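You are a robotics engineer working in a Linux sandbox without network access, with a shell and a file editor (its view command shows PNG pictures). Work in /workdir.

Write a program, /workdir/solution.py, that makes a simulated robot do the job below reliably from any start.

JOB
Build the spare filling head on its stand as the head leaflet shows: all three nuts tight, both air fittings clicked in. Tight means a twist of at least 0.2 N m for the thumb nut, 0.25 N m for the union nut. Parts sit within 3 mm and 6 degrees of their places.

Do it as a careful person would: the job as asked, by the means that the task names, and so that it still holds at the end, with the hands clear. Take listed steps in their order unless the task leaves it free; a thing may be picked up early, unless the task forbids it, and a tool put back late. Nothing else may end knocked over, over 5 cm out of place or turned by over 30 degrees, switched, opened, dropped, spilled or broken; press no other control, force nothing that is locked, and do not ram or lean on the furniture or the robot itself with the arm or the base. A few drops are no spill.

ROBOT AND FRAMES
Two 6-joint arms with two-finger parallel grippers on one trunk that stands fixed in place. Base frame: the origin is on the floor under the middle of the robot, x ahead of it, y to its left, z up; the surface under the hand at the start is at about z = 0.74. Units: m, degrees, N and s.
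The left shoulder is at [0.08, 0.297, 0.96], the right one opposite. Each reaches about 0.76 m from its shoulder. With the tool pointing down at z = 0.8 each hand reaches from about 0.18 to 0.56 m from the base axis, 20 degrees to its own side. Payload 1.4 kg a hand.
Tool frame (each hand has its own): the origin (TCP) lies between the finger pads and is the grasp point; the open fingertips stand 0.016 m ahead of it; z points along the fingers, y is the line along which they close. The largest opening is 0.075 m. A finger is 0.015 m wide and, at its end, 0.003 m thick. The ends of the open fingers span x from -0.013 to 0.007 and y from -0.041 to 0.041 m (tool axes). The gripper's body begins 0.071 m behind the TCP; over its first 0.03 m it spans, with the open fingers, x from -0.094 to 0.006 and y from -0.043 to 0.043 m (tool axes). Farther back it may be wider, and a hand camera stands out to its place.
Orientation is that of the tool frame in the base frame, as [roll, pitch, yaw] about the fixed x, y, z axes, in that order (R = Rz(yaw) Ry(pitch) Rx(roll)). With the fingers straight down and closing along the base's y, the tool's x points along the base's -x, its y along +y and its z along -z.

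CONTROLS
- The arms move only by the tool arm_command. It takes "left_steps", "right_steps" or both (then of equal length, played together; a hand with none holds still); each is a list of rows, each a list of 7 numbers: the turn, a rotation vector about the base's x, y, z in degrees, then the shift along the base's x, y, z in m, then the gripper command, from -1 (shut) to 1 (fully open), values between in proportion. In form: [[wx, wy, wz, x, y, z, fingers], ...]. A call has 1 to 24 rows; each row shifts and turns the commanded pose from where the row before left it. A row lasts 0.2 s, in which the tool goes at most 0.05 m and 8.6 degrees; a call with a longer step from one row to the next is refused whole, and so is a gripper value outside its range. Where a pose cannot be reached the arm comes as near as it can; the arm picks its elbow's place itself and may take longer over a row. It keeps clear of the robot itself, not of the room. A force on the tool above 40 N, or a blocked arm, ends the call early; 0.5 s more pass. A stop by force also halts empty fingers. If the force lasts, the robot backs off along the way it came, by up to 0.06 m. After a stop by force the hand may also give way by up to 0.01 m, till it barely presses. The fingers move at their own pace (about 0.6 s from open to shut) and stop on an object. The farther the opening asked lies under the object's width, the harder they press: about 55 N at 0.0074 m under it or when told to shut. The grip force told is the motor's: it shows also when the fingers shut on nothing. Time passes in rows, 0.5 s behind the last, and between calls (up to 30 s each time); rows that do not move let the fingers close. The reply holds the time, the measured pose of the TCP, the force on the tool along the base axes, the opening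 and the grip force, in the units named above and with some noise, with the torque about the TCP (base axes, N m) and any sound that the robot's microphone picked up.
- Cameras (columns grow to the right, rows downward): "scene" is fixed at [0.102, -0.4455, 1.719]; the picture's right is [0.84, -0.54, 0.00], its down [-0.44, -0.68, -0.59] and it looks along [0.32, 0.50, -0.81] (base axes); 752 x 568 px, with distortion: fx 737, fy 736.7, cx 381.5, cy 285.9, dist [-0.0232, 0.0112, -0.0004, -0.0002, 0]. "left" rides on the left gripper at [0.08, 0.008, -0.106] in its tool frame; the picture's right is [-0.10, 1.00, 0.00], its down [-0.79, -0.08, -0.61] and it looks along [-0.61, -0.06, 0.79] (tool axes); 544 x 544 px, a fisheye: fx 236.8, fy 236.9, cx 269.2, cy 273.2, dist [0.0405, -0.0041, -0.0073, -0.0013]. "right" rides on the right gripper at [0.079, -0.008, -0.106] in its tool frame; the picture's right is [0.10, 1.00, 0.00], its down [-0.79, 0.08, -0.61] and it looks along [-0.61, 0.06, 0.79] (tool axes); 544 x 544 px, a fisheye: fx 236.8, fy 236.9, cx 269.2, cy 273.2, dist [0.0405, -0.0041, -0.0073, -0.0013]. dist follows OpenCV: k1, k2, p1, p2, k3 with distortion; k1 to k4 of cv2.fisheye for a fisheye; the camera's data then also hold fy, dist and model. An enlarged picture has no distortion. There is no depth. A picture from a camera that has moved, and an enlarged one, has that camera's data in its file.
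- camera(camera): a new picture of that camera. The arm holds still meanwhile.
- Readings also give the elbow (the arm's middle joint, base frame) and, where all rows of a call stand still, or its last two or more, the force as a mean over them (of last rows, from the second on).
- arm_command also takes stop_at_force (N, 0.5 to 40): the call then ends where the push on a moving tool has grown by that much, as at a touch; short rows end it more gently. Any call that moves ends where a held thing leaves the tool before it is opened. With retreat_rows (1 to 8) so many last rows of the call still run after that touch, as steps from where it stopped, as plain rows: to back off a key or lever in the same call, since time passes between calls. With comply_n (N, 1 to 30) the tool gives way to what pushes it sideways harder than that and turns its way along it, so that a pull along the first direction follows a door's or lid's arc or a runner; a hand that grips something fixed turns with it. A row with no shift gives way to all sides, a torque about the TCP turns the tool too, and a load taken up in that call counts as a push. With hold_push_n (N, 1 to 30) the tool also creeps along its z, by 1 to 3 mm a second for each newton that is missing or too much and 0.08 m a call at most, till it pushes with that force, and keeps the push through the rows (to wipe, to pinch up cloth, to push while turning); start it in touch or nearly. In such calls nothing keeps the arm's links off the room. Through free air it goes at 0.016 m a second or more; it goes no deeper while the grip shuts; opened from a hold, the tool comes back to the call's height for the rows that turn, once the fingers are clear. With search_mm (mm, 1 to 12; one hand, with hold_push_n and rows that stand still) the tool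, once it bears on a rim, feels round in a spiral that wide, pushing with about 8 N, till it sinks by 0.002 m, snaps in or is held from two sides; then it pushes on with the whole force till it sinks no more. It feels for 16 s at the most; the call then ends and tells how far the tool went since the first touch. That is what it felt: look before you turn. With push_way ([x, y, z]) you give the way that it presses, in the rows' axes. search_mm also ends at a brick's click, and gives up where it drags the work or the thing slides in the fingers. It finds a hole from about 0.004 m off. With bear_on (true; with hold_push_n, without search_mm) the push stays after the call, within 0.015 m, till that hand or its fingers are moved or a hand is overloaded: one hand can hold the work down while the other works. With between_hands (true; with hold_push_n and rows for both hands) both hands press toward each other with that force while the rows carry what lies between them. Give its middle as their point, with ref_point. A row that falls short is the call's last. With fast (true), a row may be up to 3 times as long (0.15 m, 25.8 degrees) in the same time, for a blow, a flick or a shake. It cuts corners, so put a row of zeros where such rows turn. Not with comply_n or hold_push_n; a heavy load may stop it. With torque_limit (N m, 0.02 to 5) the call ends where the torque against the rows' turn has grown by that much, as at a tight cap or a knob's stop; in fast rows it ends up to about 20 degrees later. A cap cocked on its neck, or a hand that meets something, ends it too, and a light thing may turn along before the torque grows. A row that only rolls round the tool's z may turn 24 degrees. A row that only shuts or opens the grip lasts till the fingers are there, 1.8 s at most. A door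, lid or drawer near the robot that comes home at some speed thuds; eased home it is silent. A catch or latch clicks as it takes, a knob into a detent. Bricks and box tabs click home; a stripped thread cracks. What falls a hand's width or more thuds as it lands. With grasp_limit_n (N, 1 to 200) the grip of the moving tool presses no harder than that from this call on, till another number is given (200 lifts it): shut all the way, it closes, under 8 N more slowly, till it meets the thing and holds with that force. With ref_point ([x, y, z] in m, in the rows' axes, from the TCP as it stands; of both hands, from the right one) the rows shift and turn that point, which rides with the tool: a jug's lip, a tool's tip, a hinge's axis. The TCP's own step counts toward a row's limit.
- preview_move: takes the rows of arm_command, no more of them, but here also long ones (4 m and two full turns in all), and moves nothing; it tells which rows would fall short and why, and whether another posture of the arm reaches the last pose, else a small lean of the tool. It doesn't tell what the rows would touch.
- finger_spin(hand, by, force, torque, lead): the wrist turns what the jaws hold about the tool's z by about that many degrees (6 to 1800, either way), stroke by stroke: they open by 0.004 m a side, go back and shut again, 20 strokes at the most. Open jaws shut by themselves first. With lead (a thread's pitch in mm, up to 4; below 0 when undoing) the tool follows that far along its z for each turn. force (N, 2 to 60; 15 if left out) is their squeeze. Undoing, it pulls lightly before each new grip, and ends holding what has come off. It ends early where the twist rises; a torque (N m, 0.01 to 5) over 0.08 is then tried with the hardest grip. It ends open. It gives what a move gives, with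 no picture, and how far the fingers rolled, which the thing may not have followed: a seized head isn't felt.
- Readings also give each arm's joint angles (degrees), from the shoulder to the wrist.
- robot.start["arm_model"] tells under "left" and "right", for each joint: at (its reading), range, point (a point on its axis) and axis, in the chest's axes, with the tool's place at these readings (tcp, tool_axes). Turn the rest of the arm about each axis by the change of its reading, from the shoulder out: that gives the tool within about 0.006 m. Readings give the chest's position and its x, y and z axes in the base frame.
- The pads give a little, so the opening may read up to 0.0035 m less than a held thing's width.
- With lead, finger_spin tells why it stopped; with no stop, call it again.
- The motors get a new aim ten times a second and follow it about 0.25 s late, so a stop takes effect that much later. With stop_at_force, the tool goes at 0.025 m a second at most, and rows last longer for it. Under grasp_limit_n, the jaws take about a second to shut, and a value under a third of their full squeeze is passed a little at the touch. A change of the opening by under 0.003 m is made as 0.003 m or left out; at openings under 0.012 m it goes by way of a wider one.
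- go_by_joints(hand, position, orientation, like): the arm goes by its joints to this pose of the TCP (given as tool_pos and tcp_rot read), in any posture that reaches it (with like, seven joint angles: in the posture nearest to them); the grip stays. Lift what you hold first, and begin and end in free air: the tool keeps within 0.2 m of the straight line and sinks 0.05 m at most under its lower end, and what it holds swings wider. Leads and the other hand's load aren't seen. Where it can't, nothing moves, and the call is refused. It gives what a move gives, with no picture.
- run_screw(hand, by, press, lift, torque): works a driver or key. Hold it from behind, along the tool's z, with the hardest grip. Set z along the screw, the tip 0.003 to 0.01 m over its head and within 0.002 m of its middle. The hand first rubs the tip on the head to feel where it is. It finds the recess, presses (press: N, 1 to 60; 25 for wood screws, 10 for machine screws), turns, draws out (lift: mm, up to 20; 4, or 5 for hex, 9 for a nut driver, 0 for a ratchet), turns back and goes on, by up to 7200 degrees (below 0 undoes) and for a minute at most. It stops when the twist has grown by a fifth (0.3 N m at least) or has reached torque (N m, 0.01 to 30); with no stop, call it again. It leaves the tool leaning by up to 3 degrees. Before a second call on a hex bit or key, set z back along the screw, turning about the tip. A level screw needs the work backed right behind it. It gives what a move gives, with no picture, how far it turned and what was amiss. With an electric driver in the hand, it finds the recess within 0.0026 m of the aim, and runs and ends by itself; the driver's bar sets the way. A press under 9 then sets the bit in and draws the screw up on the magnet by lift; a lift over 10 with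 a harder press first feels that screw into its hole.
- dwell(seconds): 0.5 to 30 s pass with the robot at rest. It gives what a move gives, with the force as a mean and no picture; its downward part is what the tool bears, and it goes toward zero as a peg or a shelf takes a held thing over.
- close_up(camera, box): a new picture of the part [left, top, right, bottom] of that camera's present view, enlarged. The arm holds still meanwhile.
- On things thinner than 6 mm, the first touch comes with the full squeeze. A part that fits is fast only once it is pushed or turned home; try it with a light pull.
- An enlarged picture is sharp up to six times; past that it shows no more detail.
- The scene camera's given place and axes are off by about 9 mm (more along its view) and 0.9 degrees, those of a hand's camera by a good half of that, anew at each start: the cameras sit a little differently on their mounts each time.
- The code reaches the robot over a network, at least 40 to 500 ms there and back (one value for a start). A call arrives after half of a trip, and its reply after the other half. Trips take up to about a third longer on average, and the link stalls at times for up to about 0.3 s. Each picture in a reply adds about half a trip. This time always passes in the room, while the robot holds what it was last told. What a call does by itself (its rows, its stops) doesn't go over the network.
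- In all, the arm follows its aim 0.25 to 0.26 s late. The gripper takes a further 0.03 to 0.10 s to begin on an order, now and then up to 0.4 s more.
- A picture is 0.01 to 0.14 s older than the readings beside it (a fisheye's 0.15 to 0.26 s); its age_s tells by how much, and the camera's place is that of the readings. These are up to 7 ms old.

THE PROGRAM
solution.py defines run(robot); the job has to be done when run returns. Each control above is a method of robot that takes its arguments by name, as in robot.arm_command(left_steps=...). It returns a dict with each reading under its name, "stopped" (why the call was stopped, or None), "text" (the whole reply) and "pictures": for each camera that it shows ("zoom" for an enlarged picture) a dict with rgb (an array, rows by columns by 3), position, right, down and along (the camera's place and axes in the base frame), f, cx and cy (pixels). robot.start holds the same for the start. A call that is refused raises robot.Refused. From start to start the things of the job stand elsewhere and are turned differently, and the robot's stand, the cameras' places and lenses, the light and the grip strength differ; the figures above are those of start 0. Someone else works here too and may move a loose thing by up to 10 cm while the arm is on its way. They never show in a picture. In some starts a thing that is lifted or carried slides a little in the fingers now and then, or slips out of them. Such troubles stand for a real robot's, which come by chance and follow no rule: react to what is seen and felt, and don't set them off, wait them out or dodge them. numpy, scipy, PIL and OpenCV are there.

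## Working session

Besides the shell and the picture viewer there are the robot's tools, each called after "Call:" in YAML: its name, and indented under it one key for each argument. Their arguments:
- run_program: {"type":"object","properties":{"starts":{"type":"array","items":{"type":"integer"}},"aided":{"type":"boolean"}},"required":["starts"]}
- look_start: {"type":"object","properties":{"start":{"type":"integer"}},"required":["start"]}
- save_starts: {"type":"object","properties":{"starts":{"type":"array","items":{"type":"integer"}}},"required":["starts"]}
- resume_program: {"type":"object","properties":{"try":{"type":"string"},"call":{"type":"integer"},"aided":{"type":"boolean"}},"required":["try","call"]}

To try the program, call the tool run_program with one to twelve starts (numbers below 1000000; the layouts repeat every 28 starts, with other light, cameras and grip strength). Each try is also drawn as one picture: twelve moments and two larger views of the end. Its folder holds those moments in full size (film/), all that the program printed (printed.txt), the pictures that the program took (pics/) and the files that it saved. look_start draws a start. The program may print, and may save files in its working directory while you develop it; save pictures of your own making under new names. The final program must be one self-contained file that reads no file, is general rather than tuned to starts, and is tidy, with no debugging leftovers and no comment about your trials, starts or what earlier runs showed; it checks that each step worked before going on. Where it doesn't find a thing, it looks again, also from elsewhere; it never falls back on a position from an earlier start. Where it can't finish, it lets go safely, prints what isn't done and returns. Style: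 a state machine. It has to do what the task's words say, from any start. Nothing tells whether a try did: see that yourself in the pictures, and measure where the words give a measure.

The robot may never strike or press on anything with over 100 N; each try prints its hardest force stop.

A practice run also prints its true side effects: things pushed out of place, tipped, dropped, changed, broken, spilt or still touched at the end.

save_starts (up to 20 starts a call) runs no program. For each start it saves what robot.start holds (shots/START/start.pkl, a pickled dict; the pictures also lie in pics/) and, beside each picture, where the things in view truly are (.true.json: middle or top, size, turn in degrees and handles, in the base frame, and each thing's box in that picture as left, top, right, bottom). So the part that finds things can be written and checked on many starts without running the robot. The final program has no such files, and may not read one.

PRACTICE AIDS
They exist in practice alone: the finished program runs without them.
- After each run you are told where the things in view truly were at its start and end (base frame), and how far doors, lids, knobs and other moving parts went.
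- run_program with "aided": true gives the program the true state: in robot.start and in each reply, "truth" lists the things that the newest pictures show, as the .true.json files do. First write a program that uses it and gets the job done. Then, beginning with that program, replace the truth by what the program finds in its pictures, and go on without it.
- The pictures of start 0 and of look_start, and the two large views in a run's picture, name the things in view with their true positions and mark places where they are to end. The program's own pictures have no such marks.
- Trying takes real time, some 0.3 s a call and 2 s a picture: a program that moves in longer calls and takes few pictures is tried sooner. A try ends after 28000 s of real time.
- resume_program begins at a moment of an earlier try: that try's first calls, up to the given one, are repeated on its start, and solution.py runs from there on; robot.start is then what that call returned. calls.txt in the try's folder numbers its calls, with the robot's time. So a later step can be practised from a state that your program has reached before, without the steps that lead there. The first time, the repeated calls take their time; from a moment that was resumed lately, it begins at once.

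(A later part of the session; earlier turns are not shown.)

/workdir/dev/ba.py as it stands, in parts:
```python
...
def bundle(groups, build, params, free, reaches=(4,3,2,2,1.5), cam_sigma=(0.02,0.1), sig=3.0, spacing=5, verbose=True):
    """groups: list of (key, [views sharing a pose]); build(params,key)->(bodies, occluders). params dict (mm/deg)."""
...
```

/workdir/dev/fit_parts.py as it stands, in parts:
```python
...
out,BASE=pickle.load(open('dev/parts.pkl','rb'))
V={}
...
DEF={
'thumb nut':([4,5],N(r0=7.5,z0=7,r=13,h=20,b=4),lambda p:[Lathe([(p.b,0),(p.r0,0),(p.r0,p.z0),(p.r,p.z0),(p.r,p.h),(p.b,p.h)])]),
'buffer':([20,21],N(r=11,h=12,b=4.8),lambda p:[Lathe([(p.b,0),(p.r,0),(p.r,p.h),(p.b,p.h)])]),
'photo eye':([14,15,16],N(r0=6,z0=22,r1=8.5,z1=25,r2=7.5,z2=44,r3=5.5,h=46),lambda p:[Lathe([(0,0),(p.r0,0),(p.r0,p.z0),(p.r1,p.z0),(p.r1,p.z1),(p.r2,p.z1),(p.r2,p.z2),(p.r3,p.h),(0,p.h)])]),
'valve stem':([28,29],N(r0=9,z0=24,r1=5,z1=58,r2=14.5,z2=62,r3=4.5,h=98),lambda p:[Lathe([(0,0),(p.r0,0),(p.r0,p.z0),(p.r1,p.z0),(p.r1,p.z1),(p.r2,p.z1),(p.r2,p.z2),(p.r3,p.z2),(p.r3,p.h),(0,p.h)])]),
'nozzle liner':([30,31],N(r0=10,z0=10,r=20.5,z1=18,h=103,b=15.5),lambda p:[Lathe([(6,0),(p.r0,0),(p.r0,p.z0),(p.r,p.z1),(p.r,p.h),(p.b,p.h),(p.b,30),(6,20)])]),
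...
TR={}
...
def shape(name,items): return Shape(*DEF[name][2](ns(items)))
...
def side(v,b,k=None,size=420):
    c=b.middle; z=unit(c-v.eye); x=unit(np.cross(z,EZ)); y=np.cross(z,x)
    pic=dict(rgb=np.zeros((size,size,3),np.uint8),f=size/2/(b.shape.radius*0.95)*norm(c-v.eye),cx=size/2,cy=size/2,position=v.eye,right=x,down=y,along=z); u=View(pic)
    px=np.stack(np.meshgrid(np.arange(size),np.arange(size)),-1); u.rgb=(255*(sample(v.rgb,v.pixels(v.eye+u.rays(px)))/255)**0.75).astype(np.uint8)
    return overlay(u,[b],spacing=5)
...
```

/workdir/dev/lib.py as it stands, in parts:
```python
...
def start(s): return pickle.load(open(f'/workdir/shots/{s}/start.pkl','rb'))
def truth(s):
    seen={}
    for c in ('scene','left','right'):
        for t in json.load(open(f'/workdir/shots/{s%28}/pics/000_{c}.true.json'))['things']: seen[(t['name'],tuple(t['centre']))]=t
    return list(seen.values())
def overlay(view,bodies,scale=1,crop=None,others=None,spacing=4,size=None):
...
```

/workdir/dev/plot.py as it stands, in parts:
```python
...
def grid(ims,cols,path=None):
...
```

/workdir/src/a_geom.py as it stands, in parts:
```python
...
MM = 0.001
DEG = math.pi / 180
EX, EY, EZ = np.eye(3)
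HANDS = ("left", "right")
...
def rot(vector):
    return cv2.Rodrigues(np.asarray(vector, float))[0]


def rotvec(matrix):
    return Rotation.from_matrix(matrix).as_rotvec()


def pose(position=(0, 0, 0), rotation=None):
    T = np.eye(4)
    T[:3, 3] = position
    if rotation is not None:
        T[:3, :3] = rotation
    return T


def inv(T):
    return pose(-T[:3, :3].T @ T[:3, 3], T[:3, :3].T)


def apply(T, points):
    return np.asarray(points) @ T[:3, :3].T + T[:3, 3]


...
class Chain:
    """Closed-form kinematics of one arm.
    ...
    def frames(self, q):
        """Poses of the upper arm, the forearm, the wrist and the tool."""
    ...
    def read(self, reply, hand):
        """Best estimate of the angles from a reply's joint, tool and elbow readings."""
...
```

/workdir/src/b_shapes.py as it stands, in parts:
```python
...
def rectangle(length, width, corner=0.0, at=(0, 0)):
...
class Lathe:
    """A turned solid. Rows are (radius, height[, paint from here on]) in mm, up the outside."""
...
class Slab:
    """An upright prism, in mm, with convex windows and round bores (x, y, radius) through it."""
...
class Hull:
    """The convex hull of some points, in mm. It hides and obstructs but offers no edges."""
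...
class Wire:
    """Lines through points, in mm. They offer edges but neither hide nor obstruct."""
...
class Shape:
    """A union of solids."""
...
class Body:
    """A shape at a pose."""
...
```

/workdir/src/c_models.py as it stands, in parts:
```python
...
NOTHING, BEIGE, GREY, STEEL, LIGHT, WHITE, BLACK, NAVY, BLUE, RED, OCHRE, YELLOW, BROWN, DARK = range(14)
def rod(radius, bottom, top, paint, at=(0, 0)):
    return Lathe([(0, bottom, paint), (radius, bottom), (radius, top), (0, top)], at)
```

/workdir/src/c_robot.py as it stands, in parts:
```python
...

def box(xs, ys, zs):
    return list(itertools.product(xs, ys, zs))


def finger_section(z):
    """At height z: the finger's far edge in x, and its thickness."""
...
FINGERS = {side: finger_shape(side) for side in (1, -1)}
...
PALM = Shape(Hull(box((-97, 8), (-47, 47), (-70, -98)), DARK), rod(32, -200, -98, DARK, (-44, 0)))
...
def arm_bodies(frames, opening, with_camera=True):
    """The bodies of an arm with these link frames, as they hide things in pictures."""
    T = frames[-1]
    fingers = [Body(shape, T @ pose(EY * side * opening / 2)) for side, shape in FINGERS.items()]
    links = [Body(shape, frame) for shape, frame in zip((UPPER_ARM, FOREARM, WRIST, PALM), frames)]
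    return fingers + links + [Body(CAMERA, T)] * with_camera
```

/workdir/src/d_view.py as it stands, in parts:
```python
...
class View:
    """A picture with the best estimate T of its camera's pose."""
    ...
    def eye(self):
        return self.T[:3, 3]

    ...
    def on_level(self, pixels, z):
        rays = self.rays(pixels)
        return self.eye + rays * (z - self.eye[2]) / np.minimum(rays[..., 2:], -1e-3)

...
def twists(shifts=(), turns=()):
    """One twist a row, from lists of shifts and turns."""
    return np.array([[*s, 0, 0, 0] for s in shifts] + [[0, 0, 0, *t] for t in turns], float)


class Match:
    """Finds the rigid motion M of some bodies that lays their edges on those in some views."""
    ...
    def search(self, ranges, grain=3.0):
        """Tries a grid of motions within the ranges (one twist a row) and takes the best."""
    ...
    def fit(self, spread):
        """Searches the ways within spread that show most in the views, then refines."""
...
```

View /workdir/dev/p.png

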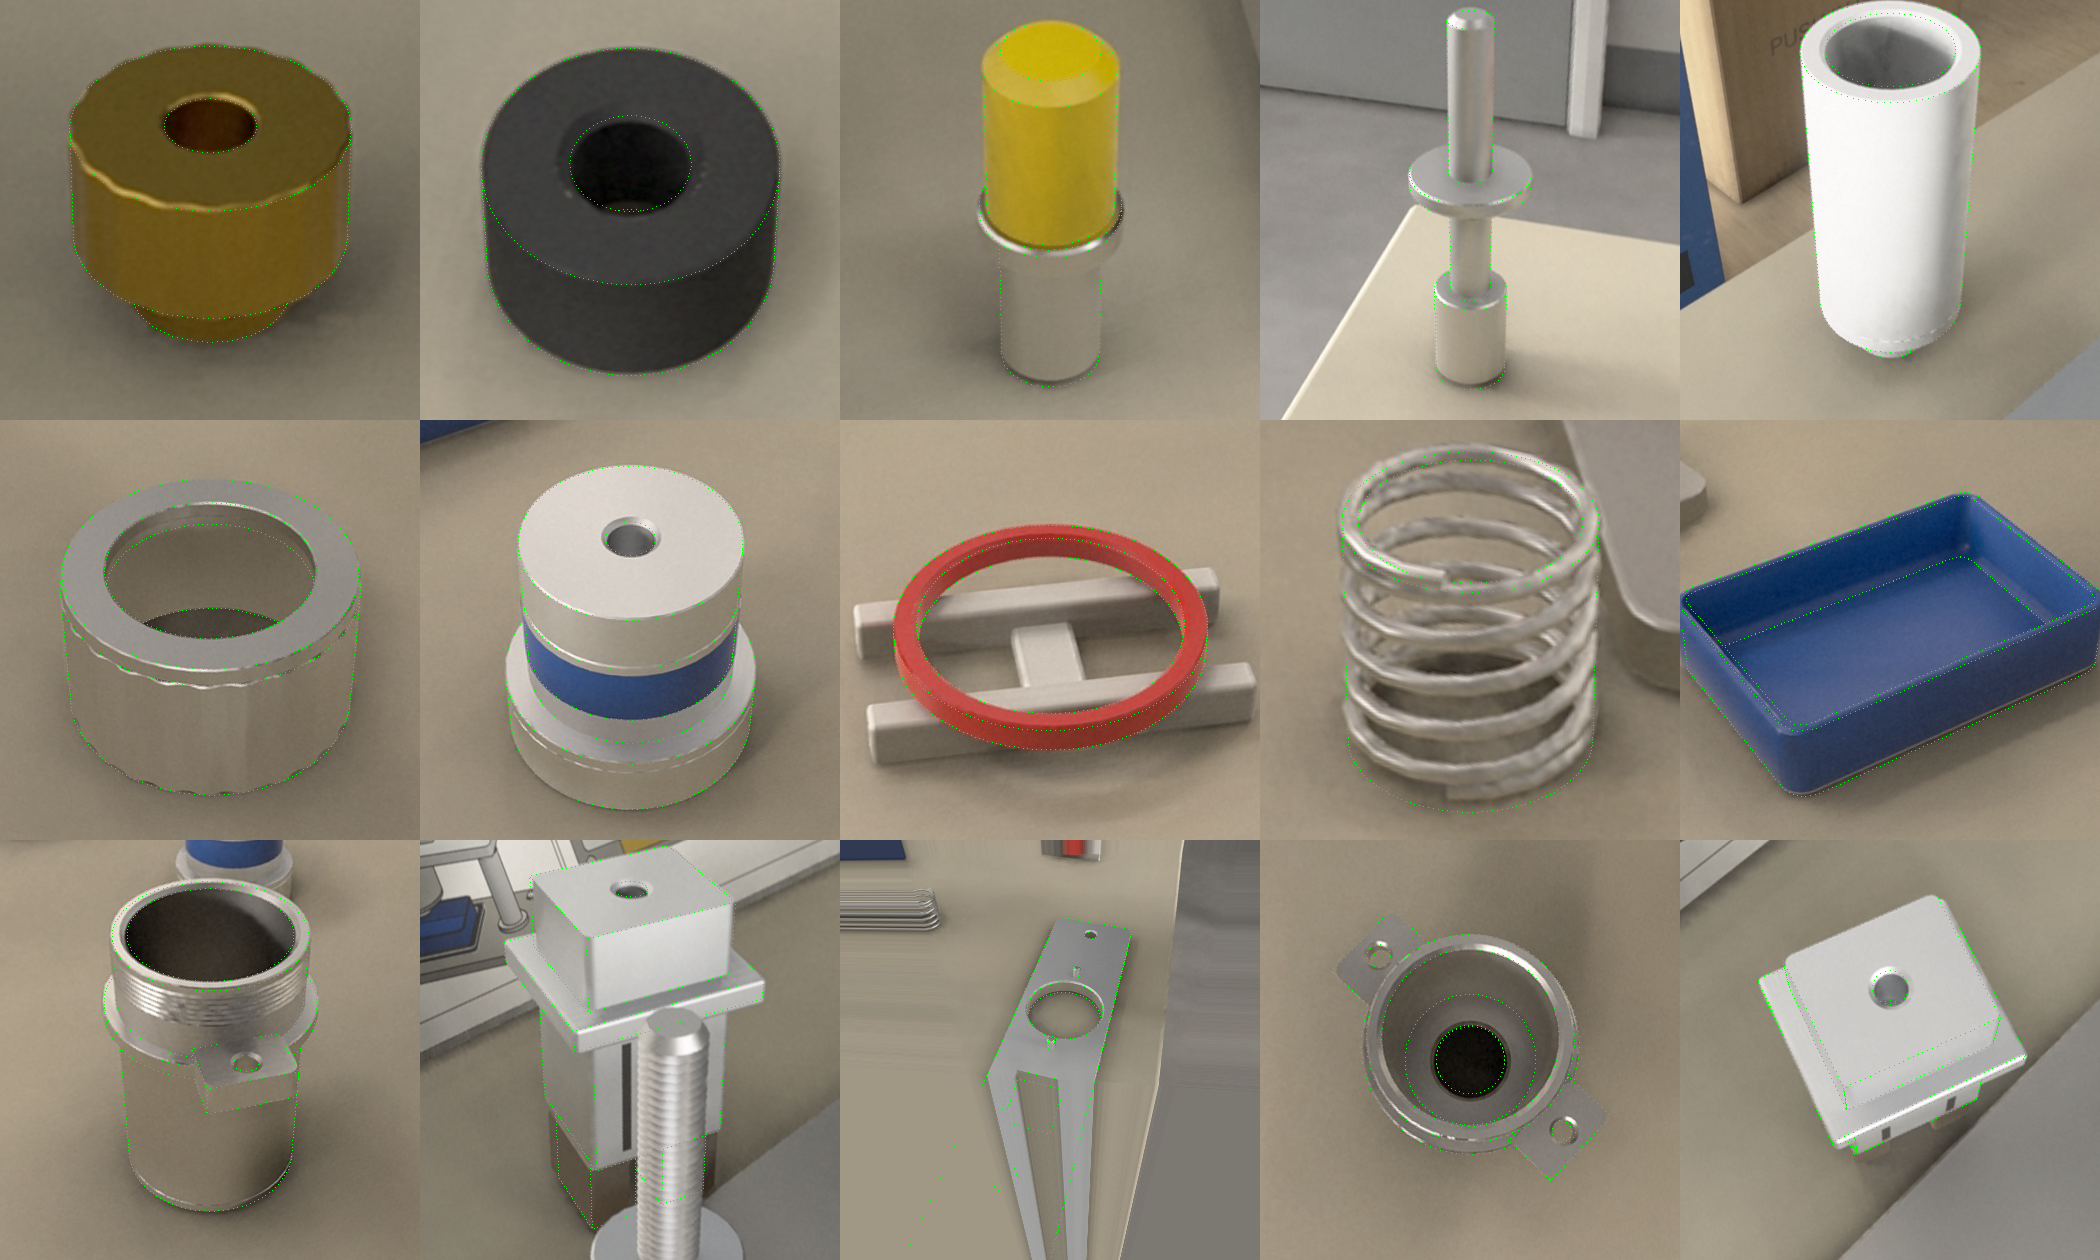

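```bash
cd /workdir; cat > dev/fit_all.py <<'E'
from fit_parts import *
INIT='''thumb nut|r0=7.5 z0=7.4 r=13 h=20 b=4.3 X=34.8 Y=-96.1 A=-80.0
buffer|r=11 h=12 b=4.5 X=-153.0 Y=-113.1 A=6.0
photo eye|r0=6.0 z0=21.0 r1=8.5 z1=24.1 r2=7.4 z2=43.8 r3=5.5 h=45.9 X=-91.6 Y=-133.3 A=-33.0
valve stem|r0=9.0 z0=25.6 r1=5.0 z1=56.0 r2=14.2 z2=59.5 r3=5.1 h=98.0 X=-359.3 Y=-232.3 A=-81.0
nozzle liner|r0=9.8 z0=10.0 r=20.5 z1=16.9 h=103.0 b=15.0 X=-379.0 Y=15.5 A=-77.0
union nut|r=29.5 z0=30.1 r1=29.0 h=33.7 b=20.6 z1=30 X=461.0 Y=105.5 A=59.0
air cylinder|r=24.5 z0=14.7 r1=20.0 z1=21.5 z2=35.7 h=48 b=4.4 X=346.1 Y=29.8 A=193.0
valve gasket|r=24.5 b=21 z0=8 h=13.0 X=292.9 Y=-164.2 A=-0.0
drip dish|l=79.8 w=54 h=18.0 t=1.8 f=2 X=218.3 Y=41.6 A=261.5
valve body|r0=24.5 z0=54.3 r1=28 z1=58.3 r2=24.6 h=79.0 b=21.0 el=77.1 ew=22.2 ez=62.5 hr=2.9 X=439.6 Y=-87.1 A=147.2
cap gripper|l=42 w=38 z0=58.5 z1=63.5 l1=32.0 w1=28 h=80.0 b=3.4 l0=32 w0=28 zj=22.2 jl=11.2 jw=19.5 jx=9.1 X=-49.7 Y=70.3 A=-19.7
carrier plate|l=262 w=60 h=9.9 sr=4.5 sx=114.5 ex=-80.5 er=6.4 gx=-36 gl=33 gw=29 vx=34.4 vr=25 px=32.3 pr=2.0 ph=17.5 X=33.0 Y=-204.9 A=-1.6
stand|L=280 W=100 H=8 pr=9 ph=78 colr=13 colh=12 sr=4 sh=116 sc=2.8 sz=114.5 bx=128 by=38 br=4 bh=11 fx=35 fl=93 fw=67 il=82 iw=56 fh=12 lx=-59 ly=-36 ll=70 lw=16 X=0 Y=0 A=0
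block|kl=133 kw=240 kh=22 ax=-34 ay=85 ar=11.4 cx=35.5 cy=85 cr2=9 dx=-34 dy=-85 dr=6.1 ex=35.5 ey=-85 er=4.1 gx=-39 gy=0 gr=3.4 wx=31 wy=0 wl=33 ww=29 X=-262 Y=-50.5 A=0
table|tx=-428 ty=-271 X=0 Y=0 A=0
rest|l=64 w=8 s=14 h=8 cw=10 ch=4 X=292.9 Y=-164.2 A=0
blue|r0=4 z0=9 r1=7.5 z1=14.5 r2=8 z2=28.5 r3=7.5 h=31 X=-100 Y=-85 Z=8 A=0 B=90
black|r0=3 z0=9 r1=6.5 z1=14.5 r2=7 z2=28.5 r3=6.5 h=31 X=-100 Y=-85 Z=7 A=0 B=90'''
DEF['stand']=(0,0,lambda p:[Slab(rectangle(p.L,p.W,8),0,p.H,GREY),Slab(rectangle(p.fl,p.fw,4,(p.fx,0)),p.H,p.fh,BLACK,[rectangle(p.il,p.iw,0,(p.fx,0))]),Slab(rectangle(p.ll,p.lw,0,(p.lx,p.ly)),p.H+.2,p.H+.2,YELLOW),
      *[Lathe([(0,p.H,STEEL),(p.colr,p.H),(p.colr,p.colh),(p.pr,p.colh),(p.pr,p.ph),(p.sr,p.ph),(p.sr,p.sz),(p.sc,p.sh),(0,p.sh)],(x,0)) for x in (-114,114)],*[rod(p.br,p.H,p.bh,0,(a*p.bx,b*p.by)) for a in(1,-1) for b in(1,-1)]])
DEF['block']=(0,0,lambda p:[Slab(rectangle(p.kl,p.kw,6),0,p.kh,GREY,[rectangle(p.wl,p.ww,0,(p.wx,p.wy))],[(p.ax,p.ay,p.ar),(p.cx,p.cy,p.cr2),(p.dx,p.dy,p.dr),(p.ex,p.ey,p.er),(p.gx,p.gy,p.gr)])])
DEF['table']=(0,0,lambda p:[Wire([(p.tx,300,0),(p.tx,p.ty,0),(900,p.ty,0)])])
DEF['rest']=(0,0,lambda p:[Slab(rectangle(p.l,p.w,0,(0,s*p.s)),0,p.h,0) for s in(1,-1)]+[Slab(rectangle(p.cw,2*p.s-p.w),0,p.ch,0)])
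DEF['blue']=DEF['black']=(0,0,lambda p:[Lathe([(0,0),(p.r0-1,0),(p.r0,1.2),(p.r0,p.z0),(p.r1,p.z0),(p.r1,p.z1),(p.r2,p.z1),(p.r2,p.z2),(p.r3,p.z2),(p.r3,p.h),(2,p.h),(2,20),(0,20)])])
P={}
for l in INIT.split('\n'):
    n,r=l.split('|')
    for kv in r.split(): k,v=kv.split('='); P[n+'.'+k]=float(v)/(1.0088 if k in 'XY' else 1)
names=list(dict.fromkeys(k.split('.')[0] for k in P))
def one(P,n):
    p={k.split('.')[1]:v for k,v in P.items() if k.startswith(n+'.')}
    T=pose([p['X']*MM,p['Y']*MM,p.get('Z',0)*MM],rot(EZ*p['A']*DEG)@rot(EY*p.get('B',0)*DEG))@pose(-EZ*0.021*('B' in p))
    return Body(shape(n,tuple((k,v) for k,v in p.items() if k not in ('X','Y','Z','A','B'))),T)
def build(P,key): return [one(P,n) for n in names],[]
st=start(0); C={h:Chain(st,h) for h in HANDS}; groups={}
for i,o in out.items():
    f=View(o[5]); f.T=V[i].T=pose(o[3][:3,3]/1.0088,o[3][:3,:3]); Tt=f.T@inv(o[3])@o[6]
    f.screens=V[i].screens=[b for b in arm_bodies([Tt]*4,0.075,False) if b.shape in (PALM,*FINGERS.values())]; groups[i]=(0,[V[i],f])
for n,i,a,b in (('blue',17,(388,645),(397,690)),('black',25,(435,920),(450,965))):
    f=lambda p:V[i].on_level((271-np.array(p)%272)*2.0,0.0075)/MM
    P[n+'.X'],P[n+'.Y']=f(a)[:2]; d=f(a)-f(b); P[n+'.A']=math.atan2(d[1],d[0])/DEG
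for A in (0,90):
    m=Match([V[38],V[39]],[one({**P,'rest.A':A},'rest')],[one(P,'valve gasket')]).search(twists([EX*.004,EY*.004])); print(A,m.score,m.twist*1000)
    if A==0 or m.score>sc: sc=m.score; P['rest.A']=A
free=[k for k in P if k not in('stand.X','stand.Y','stand.A','table.X','table.Y','table.A')]
bundle(list(groups.values()),build,P,free,(6,4,3,2,2,1.5),sig={k:0.1 for k in P if k.endswith('.h') and k.split('.')[0] not in('rest','carrier plate')},spacing=4,verbose=False)
for n in names: print(n,' '.join(f"{k.split('.')[1]}={v:.1f}" for k,v in P.items() if k.startswith(n+'.')), (np.array([P[n+'.X'],P[n+'.Y']])-apply(W,TR[n]['centre'])[:2]/MM) if n in TR else '')
pickle.dump((P,{i:g[1][0].T for i,g in groups.items()}),open('dev/all.pkl','wb'))
post=Body(Shape(one(P,'stand').shape.solids[4]),np.eye(4))
grid([side(V[16],one(P,'blue')),side(V[17],one(P,'blue')),side(V[24],one(P,'black')),side(V[38],one(P,'rest')),side(V[0],post),side(V[18],one(P,'cap gripper')),overlay(V[22],build(P,0)[0],size=420),overlay(V[2],build(P,0)[0],size=420)],4,'dev/p.png')
E
time python dev/fit_all.py
```

```text
0 -0.019999396131578678 [ 2.   -3.43  0.    0.    0.    0.  ]
90 0.23056178915042874 [-2.    1.71  0.    0.    0.    0.  ]
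thumb nut r0=7.5 z0=7.4 r=12.8 h=19.8 b=4.2 X=34.4 Y=-94.3 A=-80.0 [-10.56   5.75]
buffer r=10.9 h=11.8 b=4.3 X=-152.2 Y=-112.0 A=6.0 [-9.17  5.99]
photo eye r0=5.9 z0=20.0 r1=8.0 z1=23.6 r2=7.3 z2=43.8 r3=5.5 h=45.9 X=-91.1 Y=-131.9 A=-33.0 [-9.09  6.06]
valve stem r0=8.6 z0=26.2 r1=4.9 z1=56.3 r2=14.1 z2=59.3 r3=5.0 h=97.9 X=-354.8 Y=-228.6 A=-81.0 [-7.83  6.43]
nozzle liner r0=9.9 z0=11.5 r=20.3 z1=18.4 h=103.0 b=14.7 X=-374.9 Y=14.7 A=-77.0 [-7.93  4.7 ]
union nut r=28.7 z0=30.8 r1=28.2 h=33.8 b=20.1 z1=31.2 X=457.0 Y=104.0 A=59.0 [-17.95   3.01]
air cylinder r=24.5 z0=13.8 r1=19.9 z1=22.2 z2=33.9 h=47.9 b=4.2 X=341.1 Y=31.8 A=193.0 [-10.94   4.79]
valve gasket r=24.0 b=21.1 z0=7.4 h=12.8 X=289.0 Y=-160.0 A=-0.0 [-10.96   5.04]
drip dish l=78.5 w=52.5 h=17.9 t=0.9 f=0.8 X=215.1 Y=41.9 A=261.5 [-10.9    4.85]
valve body r0=24.4 z0=54.5 r1=27.7 z1=58.3 r2=24.1 h=78.7 b=21.0 el=75.6 ew=22.3 ez=62.6 hr=3.0 X=435.2 Y=-85.2 A=147.5 [-12.79   5.81]
cap gripper l=41.7 w=38.2 z0=58.9 z1=63.2 l1=31.5 w1=27.7 h=79.8 b=3.3 l0=30.8 w0=27.7 zj=22.1 jl=10.7 jw=22.2 jx=9.7 X=-49.4 Y=69.9 A=-19.6 [-9.39  4.93]
carrier plate l=258.7 w=60.1 h=9.7 sr=4.4 sx=114.2 ex=-79.6 er=6.2 gx=-35.4 gl=32.7 gw=28.8 vx=34.4 vr=24.7 px=31.8 pr=2.3 ph=16.2 X=31.0 Y=-201.2 A=-1.5 [-10.02   5.78]
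stand L=277.9 W=99.4 H=7.9 pr=9.7 ph=77.7 colr=14.3 colh=12.0 sr=3.9 sh=113.6 sc=2.9 sz=113.7 bx=127.2 by=37.8 br=4.5 bh=10.4 fx=35.0 fl=93.0 fw=67.6 il=81.3 iw=55.8 fh=12.8 lx=-59.2 ly=-35.3 ll=70.1 lw=15.6 X=0.0 Y=0.0 A=0.0 
block kl=129.8 kw=239.4 kh=21.8 ax=-34.2 ay=83.9 ar=11.2 cx=35.2 cy=83.8 cr2=8.9 dx=-34.0 dy=-84.9 dr=6.2 ex=35.3 ey=-84.8 er=4.3 gx=-39.2 gy=-0.7 gr=3.2 wx=30.0 wy=-0.1 wl=32.7 ww=28.9 X=-258.8 Y=-49.5 A=0.0 
table tx=-426.2 ty=-268.2 X=0.0 Y=0.0 A=0.0 
rest l=61.4 w=7.6 s=13.7 h=6.9 cw=9.6 ch=3.4 X=289.4 Y=-160.1 A=89.9 
blue r0=3.9 z0=8.7 r1=7.6 z1=13.5 r2=7.6 z2=29.8 r3=6.7 h=30.8 X=-92.8 Y=-81.8 Z=7.7 A=12.8 B=90.3 
black r0=2.5 z0=9.1 r1=6.3 z1=14.1 r2=6.5 z2=29.0 r3=5.6 h=31.0 X=-221.9 Y=-189.6 Z=6.4 A=136.0 B=91.1 
real	0m54.698s
user	0m54.558s
sys	0m0.435s
```

View /workdir/dev/p.png

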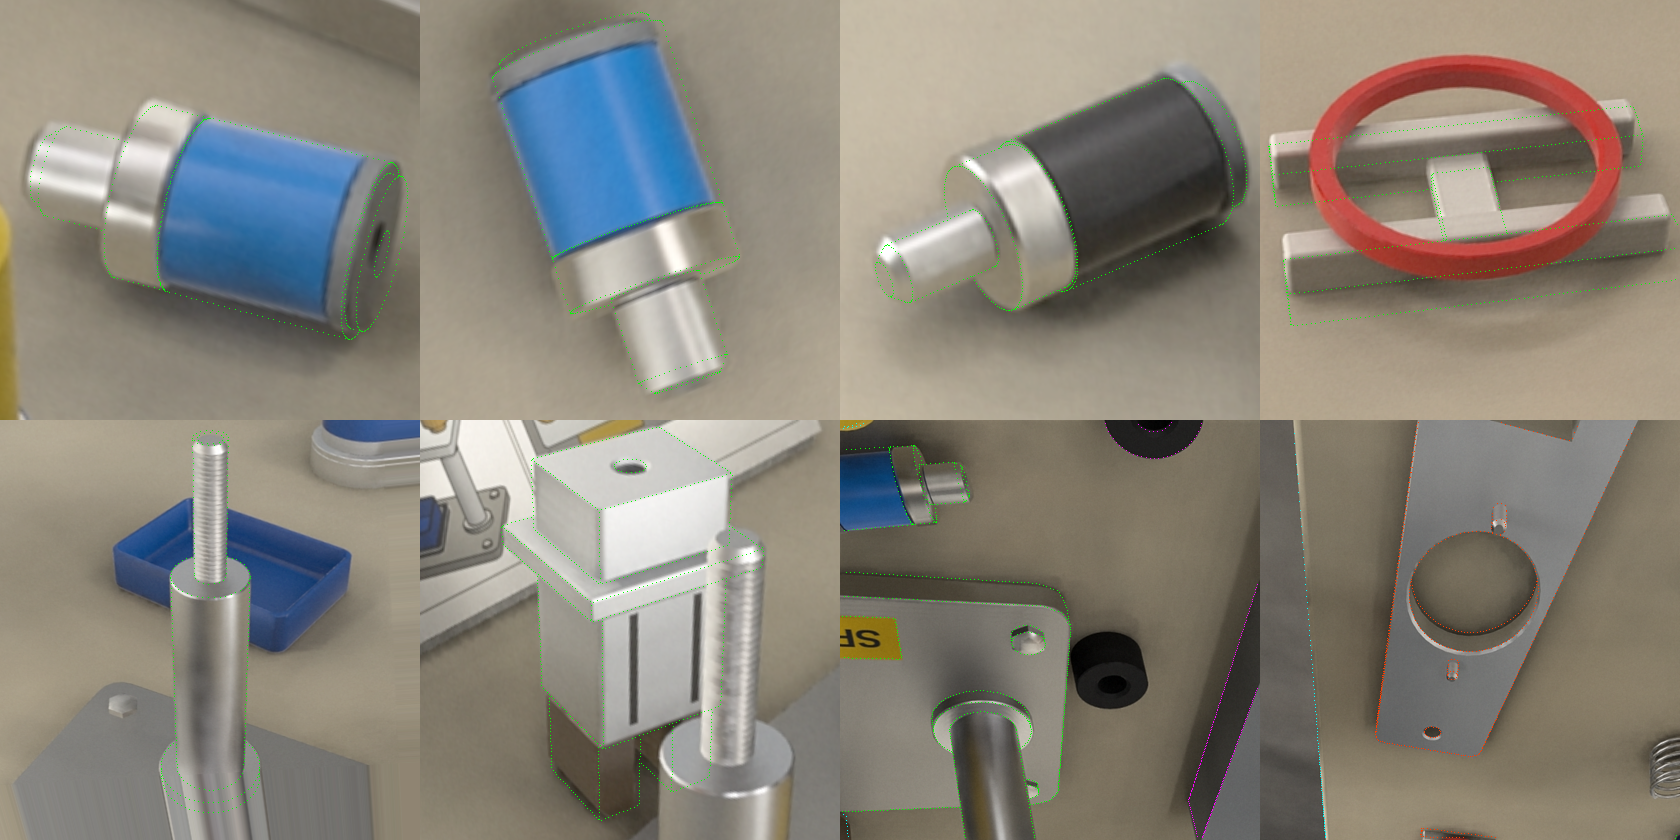

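```bash
cd /workdir
cat > src/c_models.py <<'E'


# --------------------------------------------------------------------------
# The bench and the parts (mm). World axes: the origin is on the table under
# the middle of the stand, x runs along it to the valve's end, z is up.
# --------------------------------------------------------------------------

NOTHING, BEIGE, GREY, SLATE, STEEL, LIGHT, WHITE, BLACK, NAVY, BLUE, RED, OCHRE, YELLOW, BROWN, DARK, PRINT = range(16)
POST_X, VALVE_X, WINDOW_X, EYE_X = 115, 35, -36, -80
PLATE_TOP = 100


def rod(radius, bottom, top, paint, at=(0, 0)):
    return Lathe([(0, bottom, paint), (radius, bottom), (radius, top), (0, top)], at)


def ring(inner, outer, height, paint):
    return Lathe([(inner, 0, paint), (outer, 0), (outer, height), (inner, height)])


def box(xs, ys, zs):
    return list(itertools.product(xs, ys, zs))


def fitting(spigot, collar, paint):
    return Shape(Lathe([(0, 0, STEEL), (spigot - 1, 0), (spigot, 1), (spigot, 9), (collar, 9), (collar, 13.5),
                        (collar - 0.7, 13.5, paint), (collar - 0.7, 28.5, SLATE), (collar - 0.6, 31),
                        (2, 31, DARK), (2, 20), (0, 20)]))


TABLE = Shape(Slab(np.array([[1300, 430], [-428, 430], [-428, -269.5], [1300, -269.5]]), 0, 0, BEIGE))
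STAND = Shape(Slab(rectangle(279.5, 100, 8), 0, 8, GREY),
              Slab(rectangle(93.5, 68, 4, (VALVE_X, 0)), 8, 13, BLACK, [rectangle(81.7, 56, 0, (VALVE_X, 0))]),
              Slab(rectangle(70, 16, 0, (-59.6, -35.6)), 8.2, 8.2, YELLOW),
              *[rod(4.5, 8, 10.5, STEEL, (x, y)) for x in (-128, 128) for y in (-38, 38)])
POST = Shape(Lathe([(0, 8, STEEL), (14.2, 8), (14.2, 12), (9.9, 12), (9.9, 78), (3.95, 78), (3.95, 113),
                    (2.8, 114.2), (0, 114.2)]))
HOLDER = Shape(Slab(rectangle(130, 240, 6), 0, 22, SLATE, [rectangle(33, 29, 0, (30, 0))],
                    [(-35, 85, 11.2), (35, 85, 9), (-35, -85, 6.3), (35, -85, 4.3), (-40, 0, 3.3)]))
REST = Shape(*[Slab(rectangle(7, 60, 0, (x, 0)), 0, 8, LIGHT) for x in (-12, 12)], Slab(rectangle(17, 10), 0, 4, LIGHT))

BUFFER = Shape(ring(4.5, 11, 12, BLACK))
DISH = Shape(Slab(rectangle(80, 54, 5), 0, 18, NAVY, [rectangle(76.4, 50.4, 3.2)]),
             Hull(box((-38.2, 38.2), (-25.2, 25.2), (0, 2)), NAVY))
PLATE = Shape(Slab(rectangle(260, 60, 5), 0, 10, LIGHT, [rectangle(33, 29, 0, (WINDOW_X, 0))],
                   [(POST_X, 0, 4.5), (-POST_X, 0, 4.5), (EYE_X, 0, 6.3), (VALVE_X, 0, 24.9)]),
              *[rod(2.3, 10, 16.7, STEEL, (VALVE_X + x, 0)) for x in (-32, 32)])
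THUMB_NUT = Shape(Lathe([(4.2, 0, OCHRE), (7.5, 0), (7.5, 7.4), (12.9, 7.4), (12.9, 19.9), (4.2, 19.9, DARK)]))
VALVE_BODY = Shape(Lathe([(11.3, 0, STEEL), (23, 0), (24.4, 1.5), (24.4, 54.5), (28, 54.5), (28, 58.3), (24.4, 58.3),
                          (24.4, 78.8), (21, 78.8, DARK), (21, 4), (11.3, 4)]),
                   *[Slab(rectangle(14, 22.2, 0, (side * 31.4, 0)), 54.5, 62.5, STEEL, [], [(side * 32.2, 0, 3)])
                     for side in (-1, 1)])
LINER = Shape(Lathe([(6, 0, WHITE), (9, 0), (10.5, 2), (10.5, 16), (19, 16), (20.4, 18), (20.4, 103),
                     (15, 103, LIGHT), (15, 30), (6, 20)]))
STEM = Shape(Lathe([(0, 0, STEEL), (7.7, 0), (8.7, 1), (8.7, 26), (5, 26), (5, 56.2), (14.2, 56.2), (14.2, 59.6),
                    (5, 59.6), (5, 96.8), (3.8, 98), (0, 98)]))
GASKET = Shape(ring(21, 24.4, 5, RED))
SPRING = Shape(ring(10.4, 12.4, 25.5, STEEL))
CYLINDER = Shape(Lathe([(0, 10, LIGHT), (21, 10), (21, 0), (24.5, 0), (24.5, 14), (20, 14), (20, 22, NAVY),
                        (20, 34, LIGHT), (20, 48), (4.3, 48), (4.3, 38), (0, 38)]))
UNION_NUT = Shape(Lathe([(25, 0, STEEL), (29.2, 0), (29.2, 30.7), (28.6, 33.8), (20.5, 33.8), (20.5, 30.5),
                         (25, 30.5)]))
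PHOTO_EYE = Shape(Lathe([(0, 0, STEEL), (5, 0), (5.9, 1), (5.9, 20), (8.3, 20), (8.3, 23.7), (7.35, 23.7, YELLOW),
                         (7.35, 43.8), (5.5, 45.9), (0, 45.9)]))
CAP_GRIPPER = Shape(Slab(rectangle(42, 38), 58.8, 63.3, LIGHT), Slab(rectangle(31.8, 27.8), 22, 58.8, LIGHT),
                    Slab(rectangle(31.8, 27.8), 63.3, 80, LIGHT, [], [(0, 0, 3.3)]),
                    *[Slab(rectangle(10.7, 22, 0, (x, 0)), 0, 22, BROWN) for x in (-9.7, 9.7)])
BLACK_FITTING = fitting(2.9, 7, BLACK)
BLUE_FITTING = fitting(3.9, 8, BLUE)
E
python - <<'E'
s=open('/workdir/src/c_robot.py').read()
s=s.replace('''def box(xs, ys, zs):
    return list(itertools.product(xs, ys, zs))


''','')
open('/workdir/src/c_robot.py','w').write(s)
E
cat > dev/t.py <<'E'
from ba import *
B=[Body(STAND,np.eye(4)),Body(HOLDER,pose([-.26,-.05,0])),Body(TABLE,np.eye(4))]+[Body(POST,pose([x,0,0])) for x in(-.115,.115)]
C={h:Chain(start(0),h) for h in HANDS}
out={}
for s in range(20):
    st=start(s); base=inv(pose([.52,.12,.74],rot(-EZ*90*DEG))); v=View(st['pictures']['scene']); v.T=base@v.told; t0=time.time()
    m=Match([v],B,about=np.zeros(3),spacing=3).search(twists([EX*.25,EY*.12]),2); sc=m.score
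    base=inv(m.M)@base; v.T=base@v.told
    v.screens=sum([arm_bodies([base@f for f in C[h].frames(C[h].read(st,h))],0.075) for h in HANDS],[])
    m=Match([v],B,about=np.zeros(3),spacing=3).fit(np.diag([.005,.005,.008,.015,.015,.015])); v.T=inv(m.M)@v.T; base=inv(m.M)@base
    g=[t for t in truth(s) if 'gasket' in t['name']][0]
    print(s,round(sc,2),round(m.support,2),m.count,inv(base)[:3,3]/MM,rotvec(inv(base)[:3,:3])/DEG,'gasket',(np.array(g['centre'])-[-.16,-.29,0])/MM,round(time.time()-t0,2))
    out[s]=v.T
pickle.dump(out,open('dev/scene.pkl','wb'))
ims=[]
for s in (0,5,7,9,13,17):
    v=View(start(s)['pictures']['scene']); v.T=out[s]; ims.append(overlay(v,B))
grid(ims,3,'dev/p.png')
E
python dev/t.py
```

```text
0 0.28 0.6 1397 [513.44 126.27 754.59] [  0.81   0.22 -89.76] gasket [515. 120. 750.] 0.15
1 0.26 0.57 1279 [453.5  117.15 748.49] [ -0.11   0.19 -90.84] gasket [470. 123. 750.] 0.11
2 0.22 0.55 861 [531.7   32.79 748.32] [  1.08   0.58 -90.27] gasket [512.  16. 750.] 0.1
3 0.33 0.63 1291 [462.05  99.48 736.48] [ -0.63   0.2  -89.61] gasket [465. 120. 750.] 0.1
4 0.2 0.62 1223 [453.33 276.31 762.02] [  0.18  -0.08 -91.22] gasket [465. 270. 750.] 0.1
5 0.41 0.58 1282 [522.99 126.24 744.43] [  0.45   0.42 -89.9 ] gasket [515. 120. 750.] 0.1
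6 0.31 0.61 1299 [508.69 -43.78 740.31] [ -0.35  -0.06 -90.23] gasket [515. -30. 750.] 0.09
7 0.21 0.46 1232 [462.93  94.56 751.9 ] [  0.41   0.42 -89.89] gasket [465.  70. 750.] 0.1
8 0.3 0.6 1169 [515.92 122.63 743.93] [  0.68  -0.17 -90.42] gasket [512. 116. 750.] 0.11
9 0.29 0.56 1147 [514.69  16.54 746.1 ] [ -0.12   0.61 -90.44] gasket [515.  20. 750.] 0.1
10 0.32 0.54 935 [510.62  24.79 741.22] [ -0.02  -0.14 -89.85] gasket [515.  20. 750.] 0.1
11 0.25 0.4 1030 [511.85 147.25 730.07] [ -0.11  -0.14 -90.63] gasket [515. 170. 750.] 0.1
12 0.18 0.54 849 [474.36 111.8  751.82] [  1.11  -0.63 -90.56] gasket [462. 120. 750.] 0.1
13 0.29 0.57 1334 [504.75 224.7  726.6 ] [  0.    -0.23 -89.18] gasket [516. 224. 750.] 0.09
14 0.22 0.49 967 [502.08 -69.63 723.9 ] [  0.59  -1.63 -89.49] gasket [515. -30. 750.] 0.1
15 0.34 0.55 1172 [512.06  20.8  752.22] [  0.09   0.05 -89.79] gasket [515.  20. 750.] 0.1
16 0.24 0.6 1484 [599.89  72.07 747.1 ] [  0.18  -0.69 -88.55] gasket [561.  74. 750.] 0.09
17 0.23 0.64 889 [459.06 -23.12 756.67] [ -0.47   0.05 -90.81] gasket [463. -35. 750.] 0.09
18 0.17 0.46 754 [477.77  51.   740.9 ] [ -0.08   0.44 -90.51] gasket [465.  70. 750.] 0.09
19 0.23 0.57 934 [557.3   65.92 745.57] [  0.15   0.07 -89.17] gasket [565.  70. 750.] 0.1
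```

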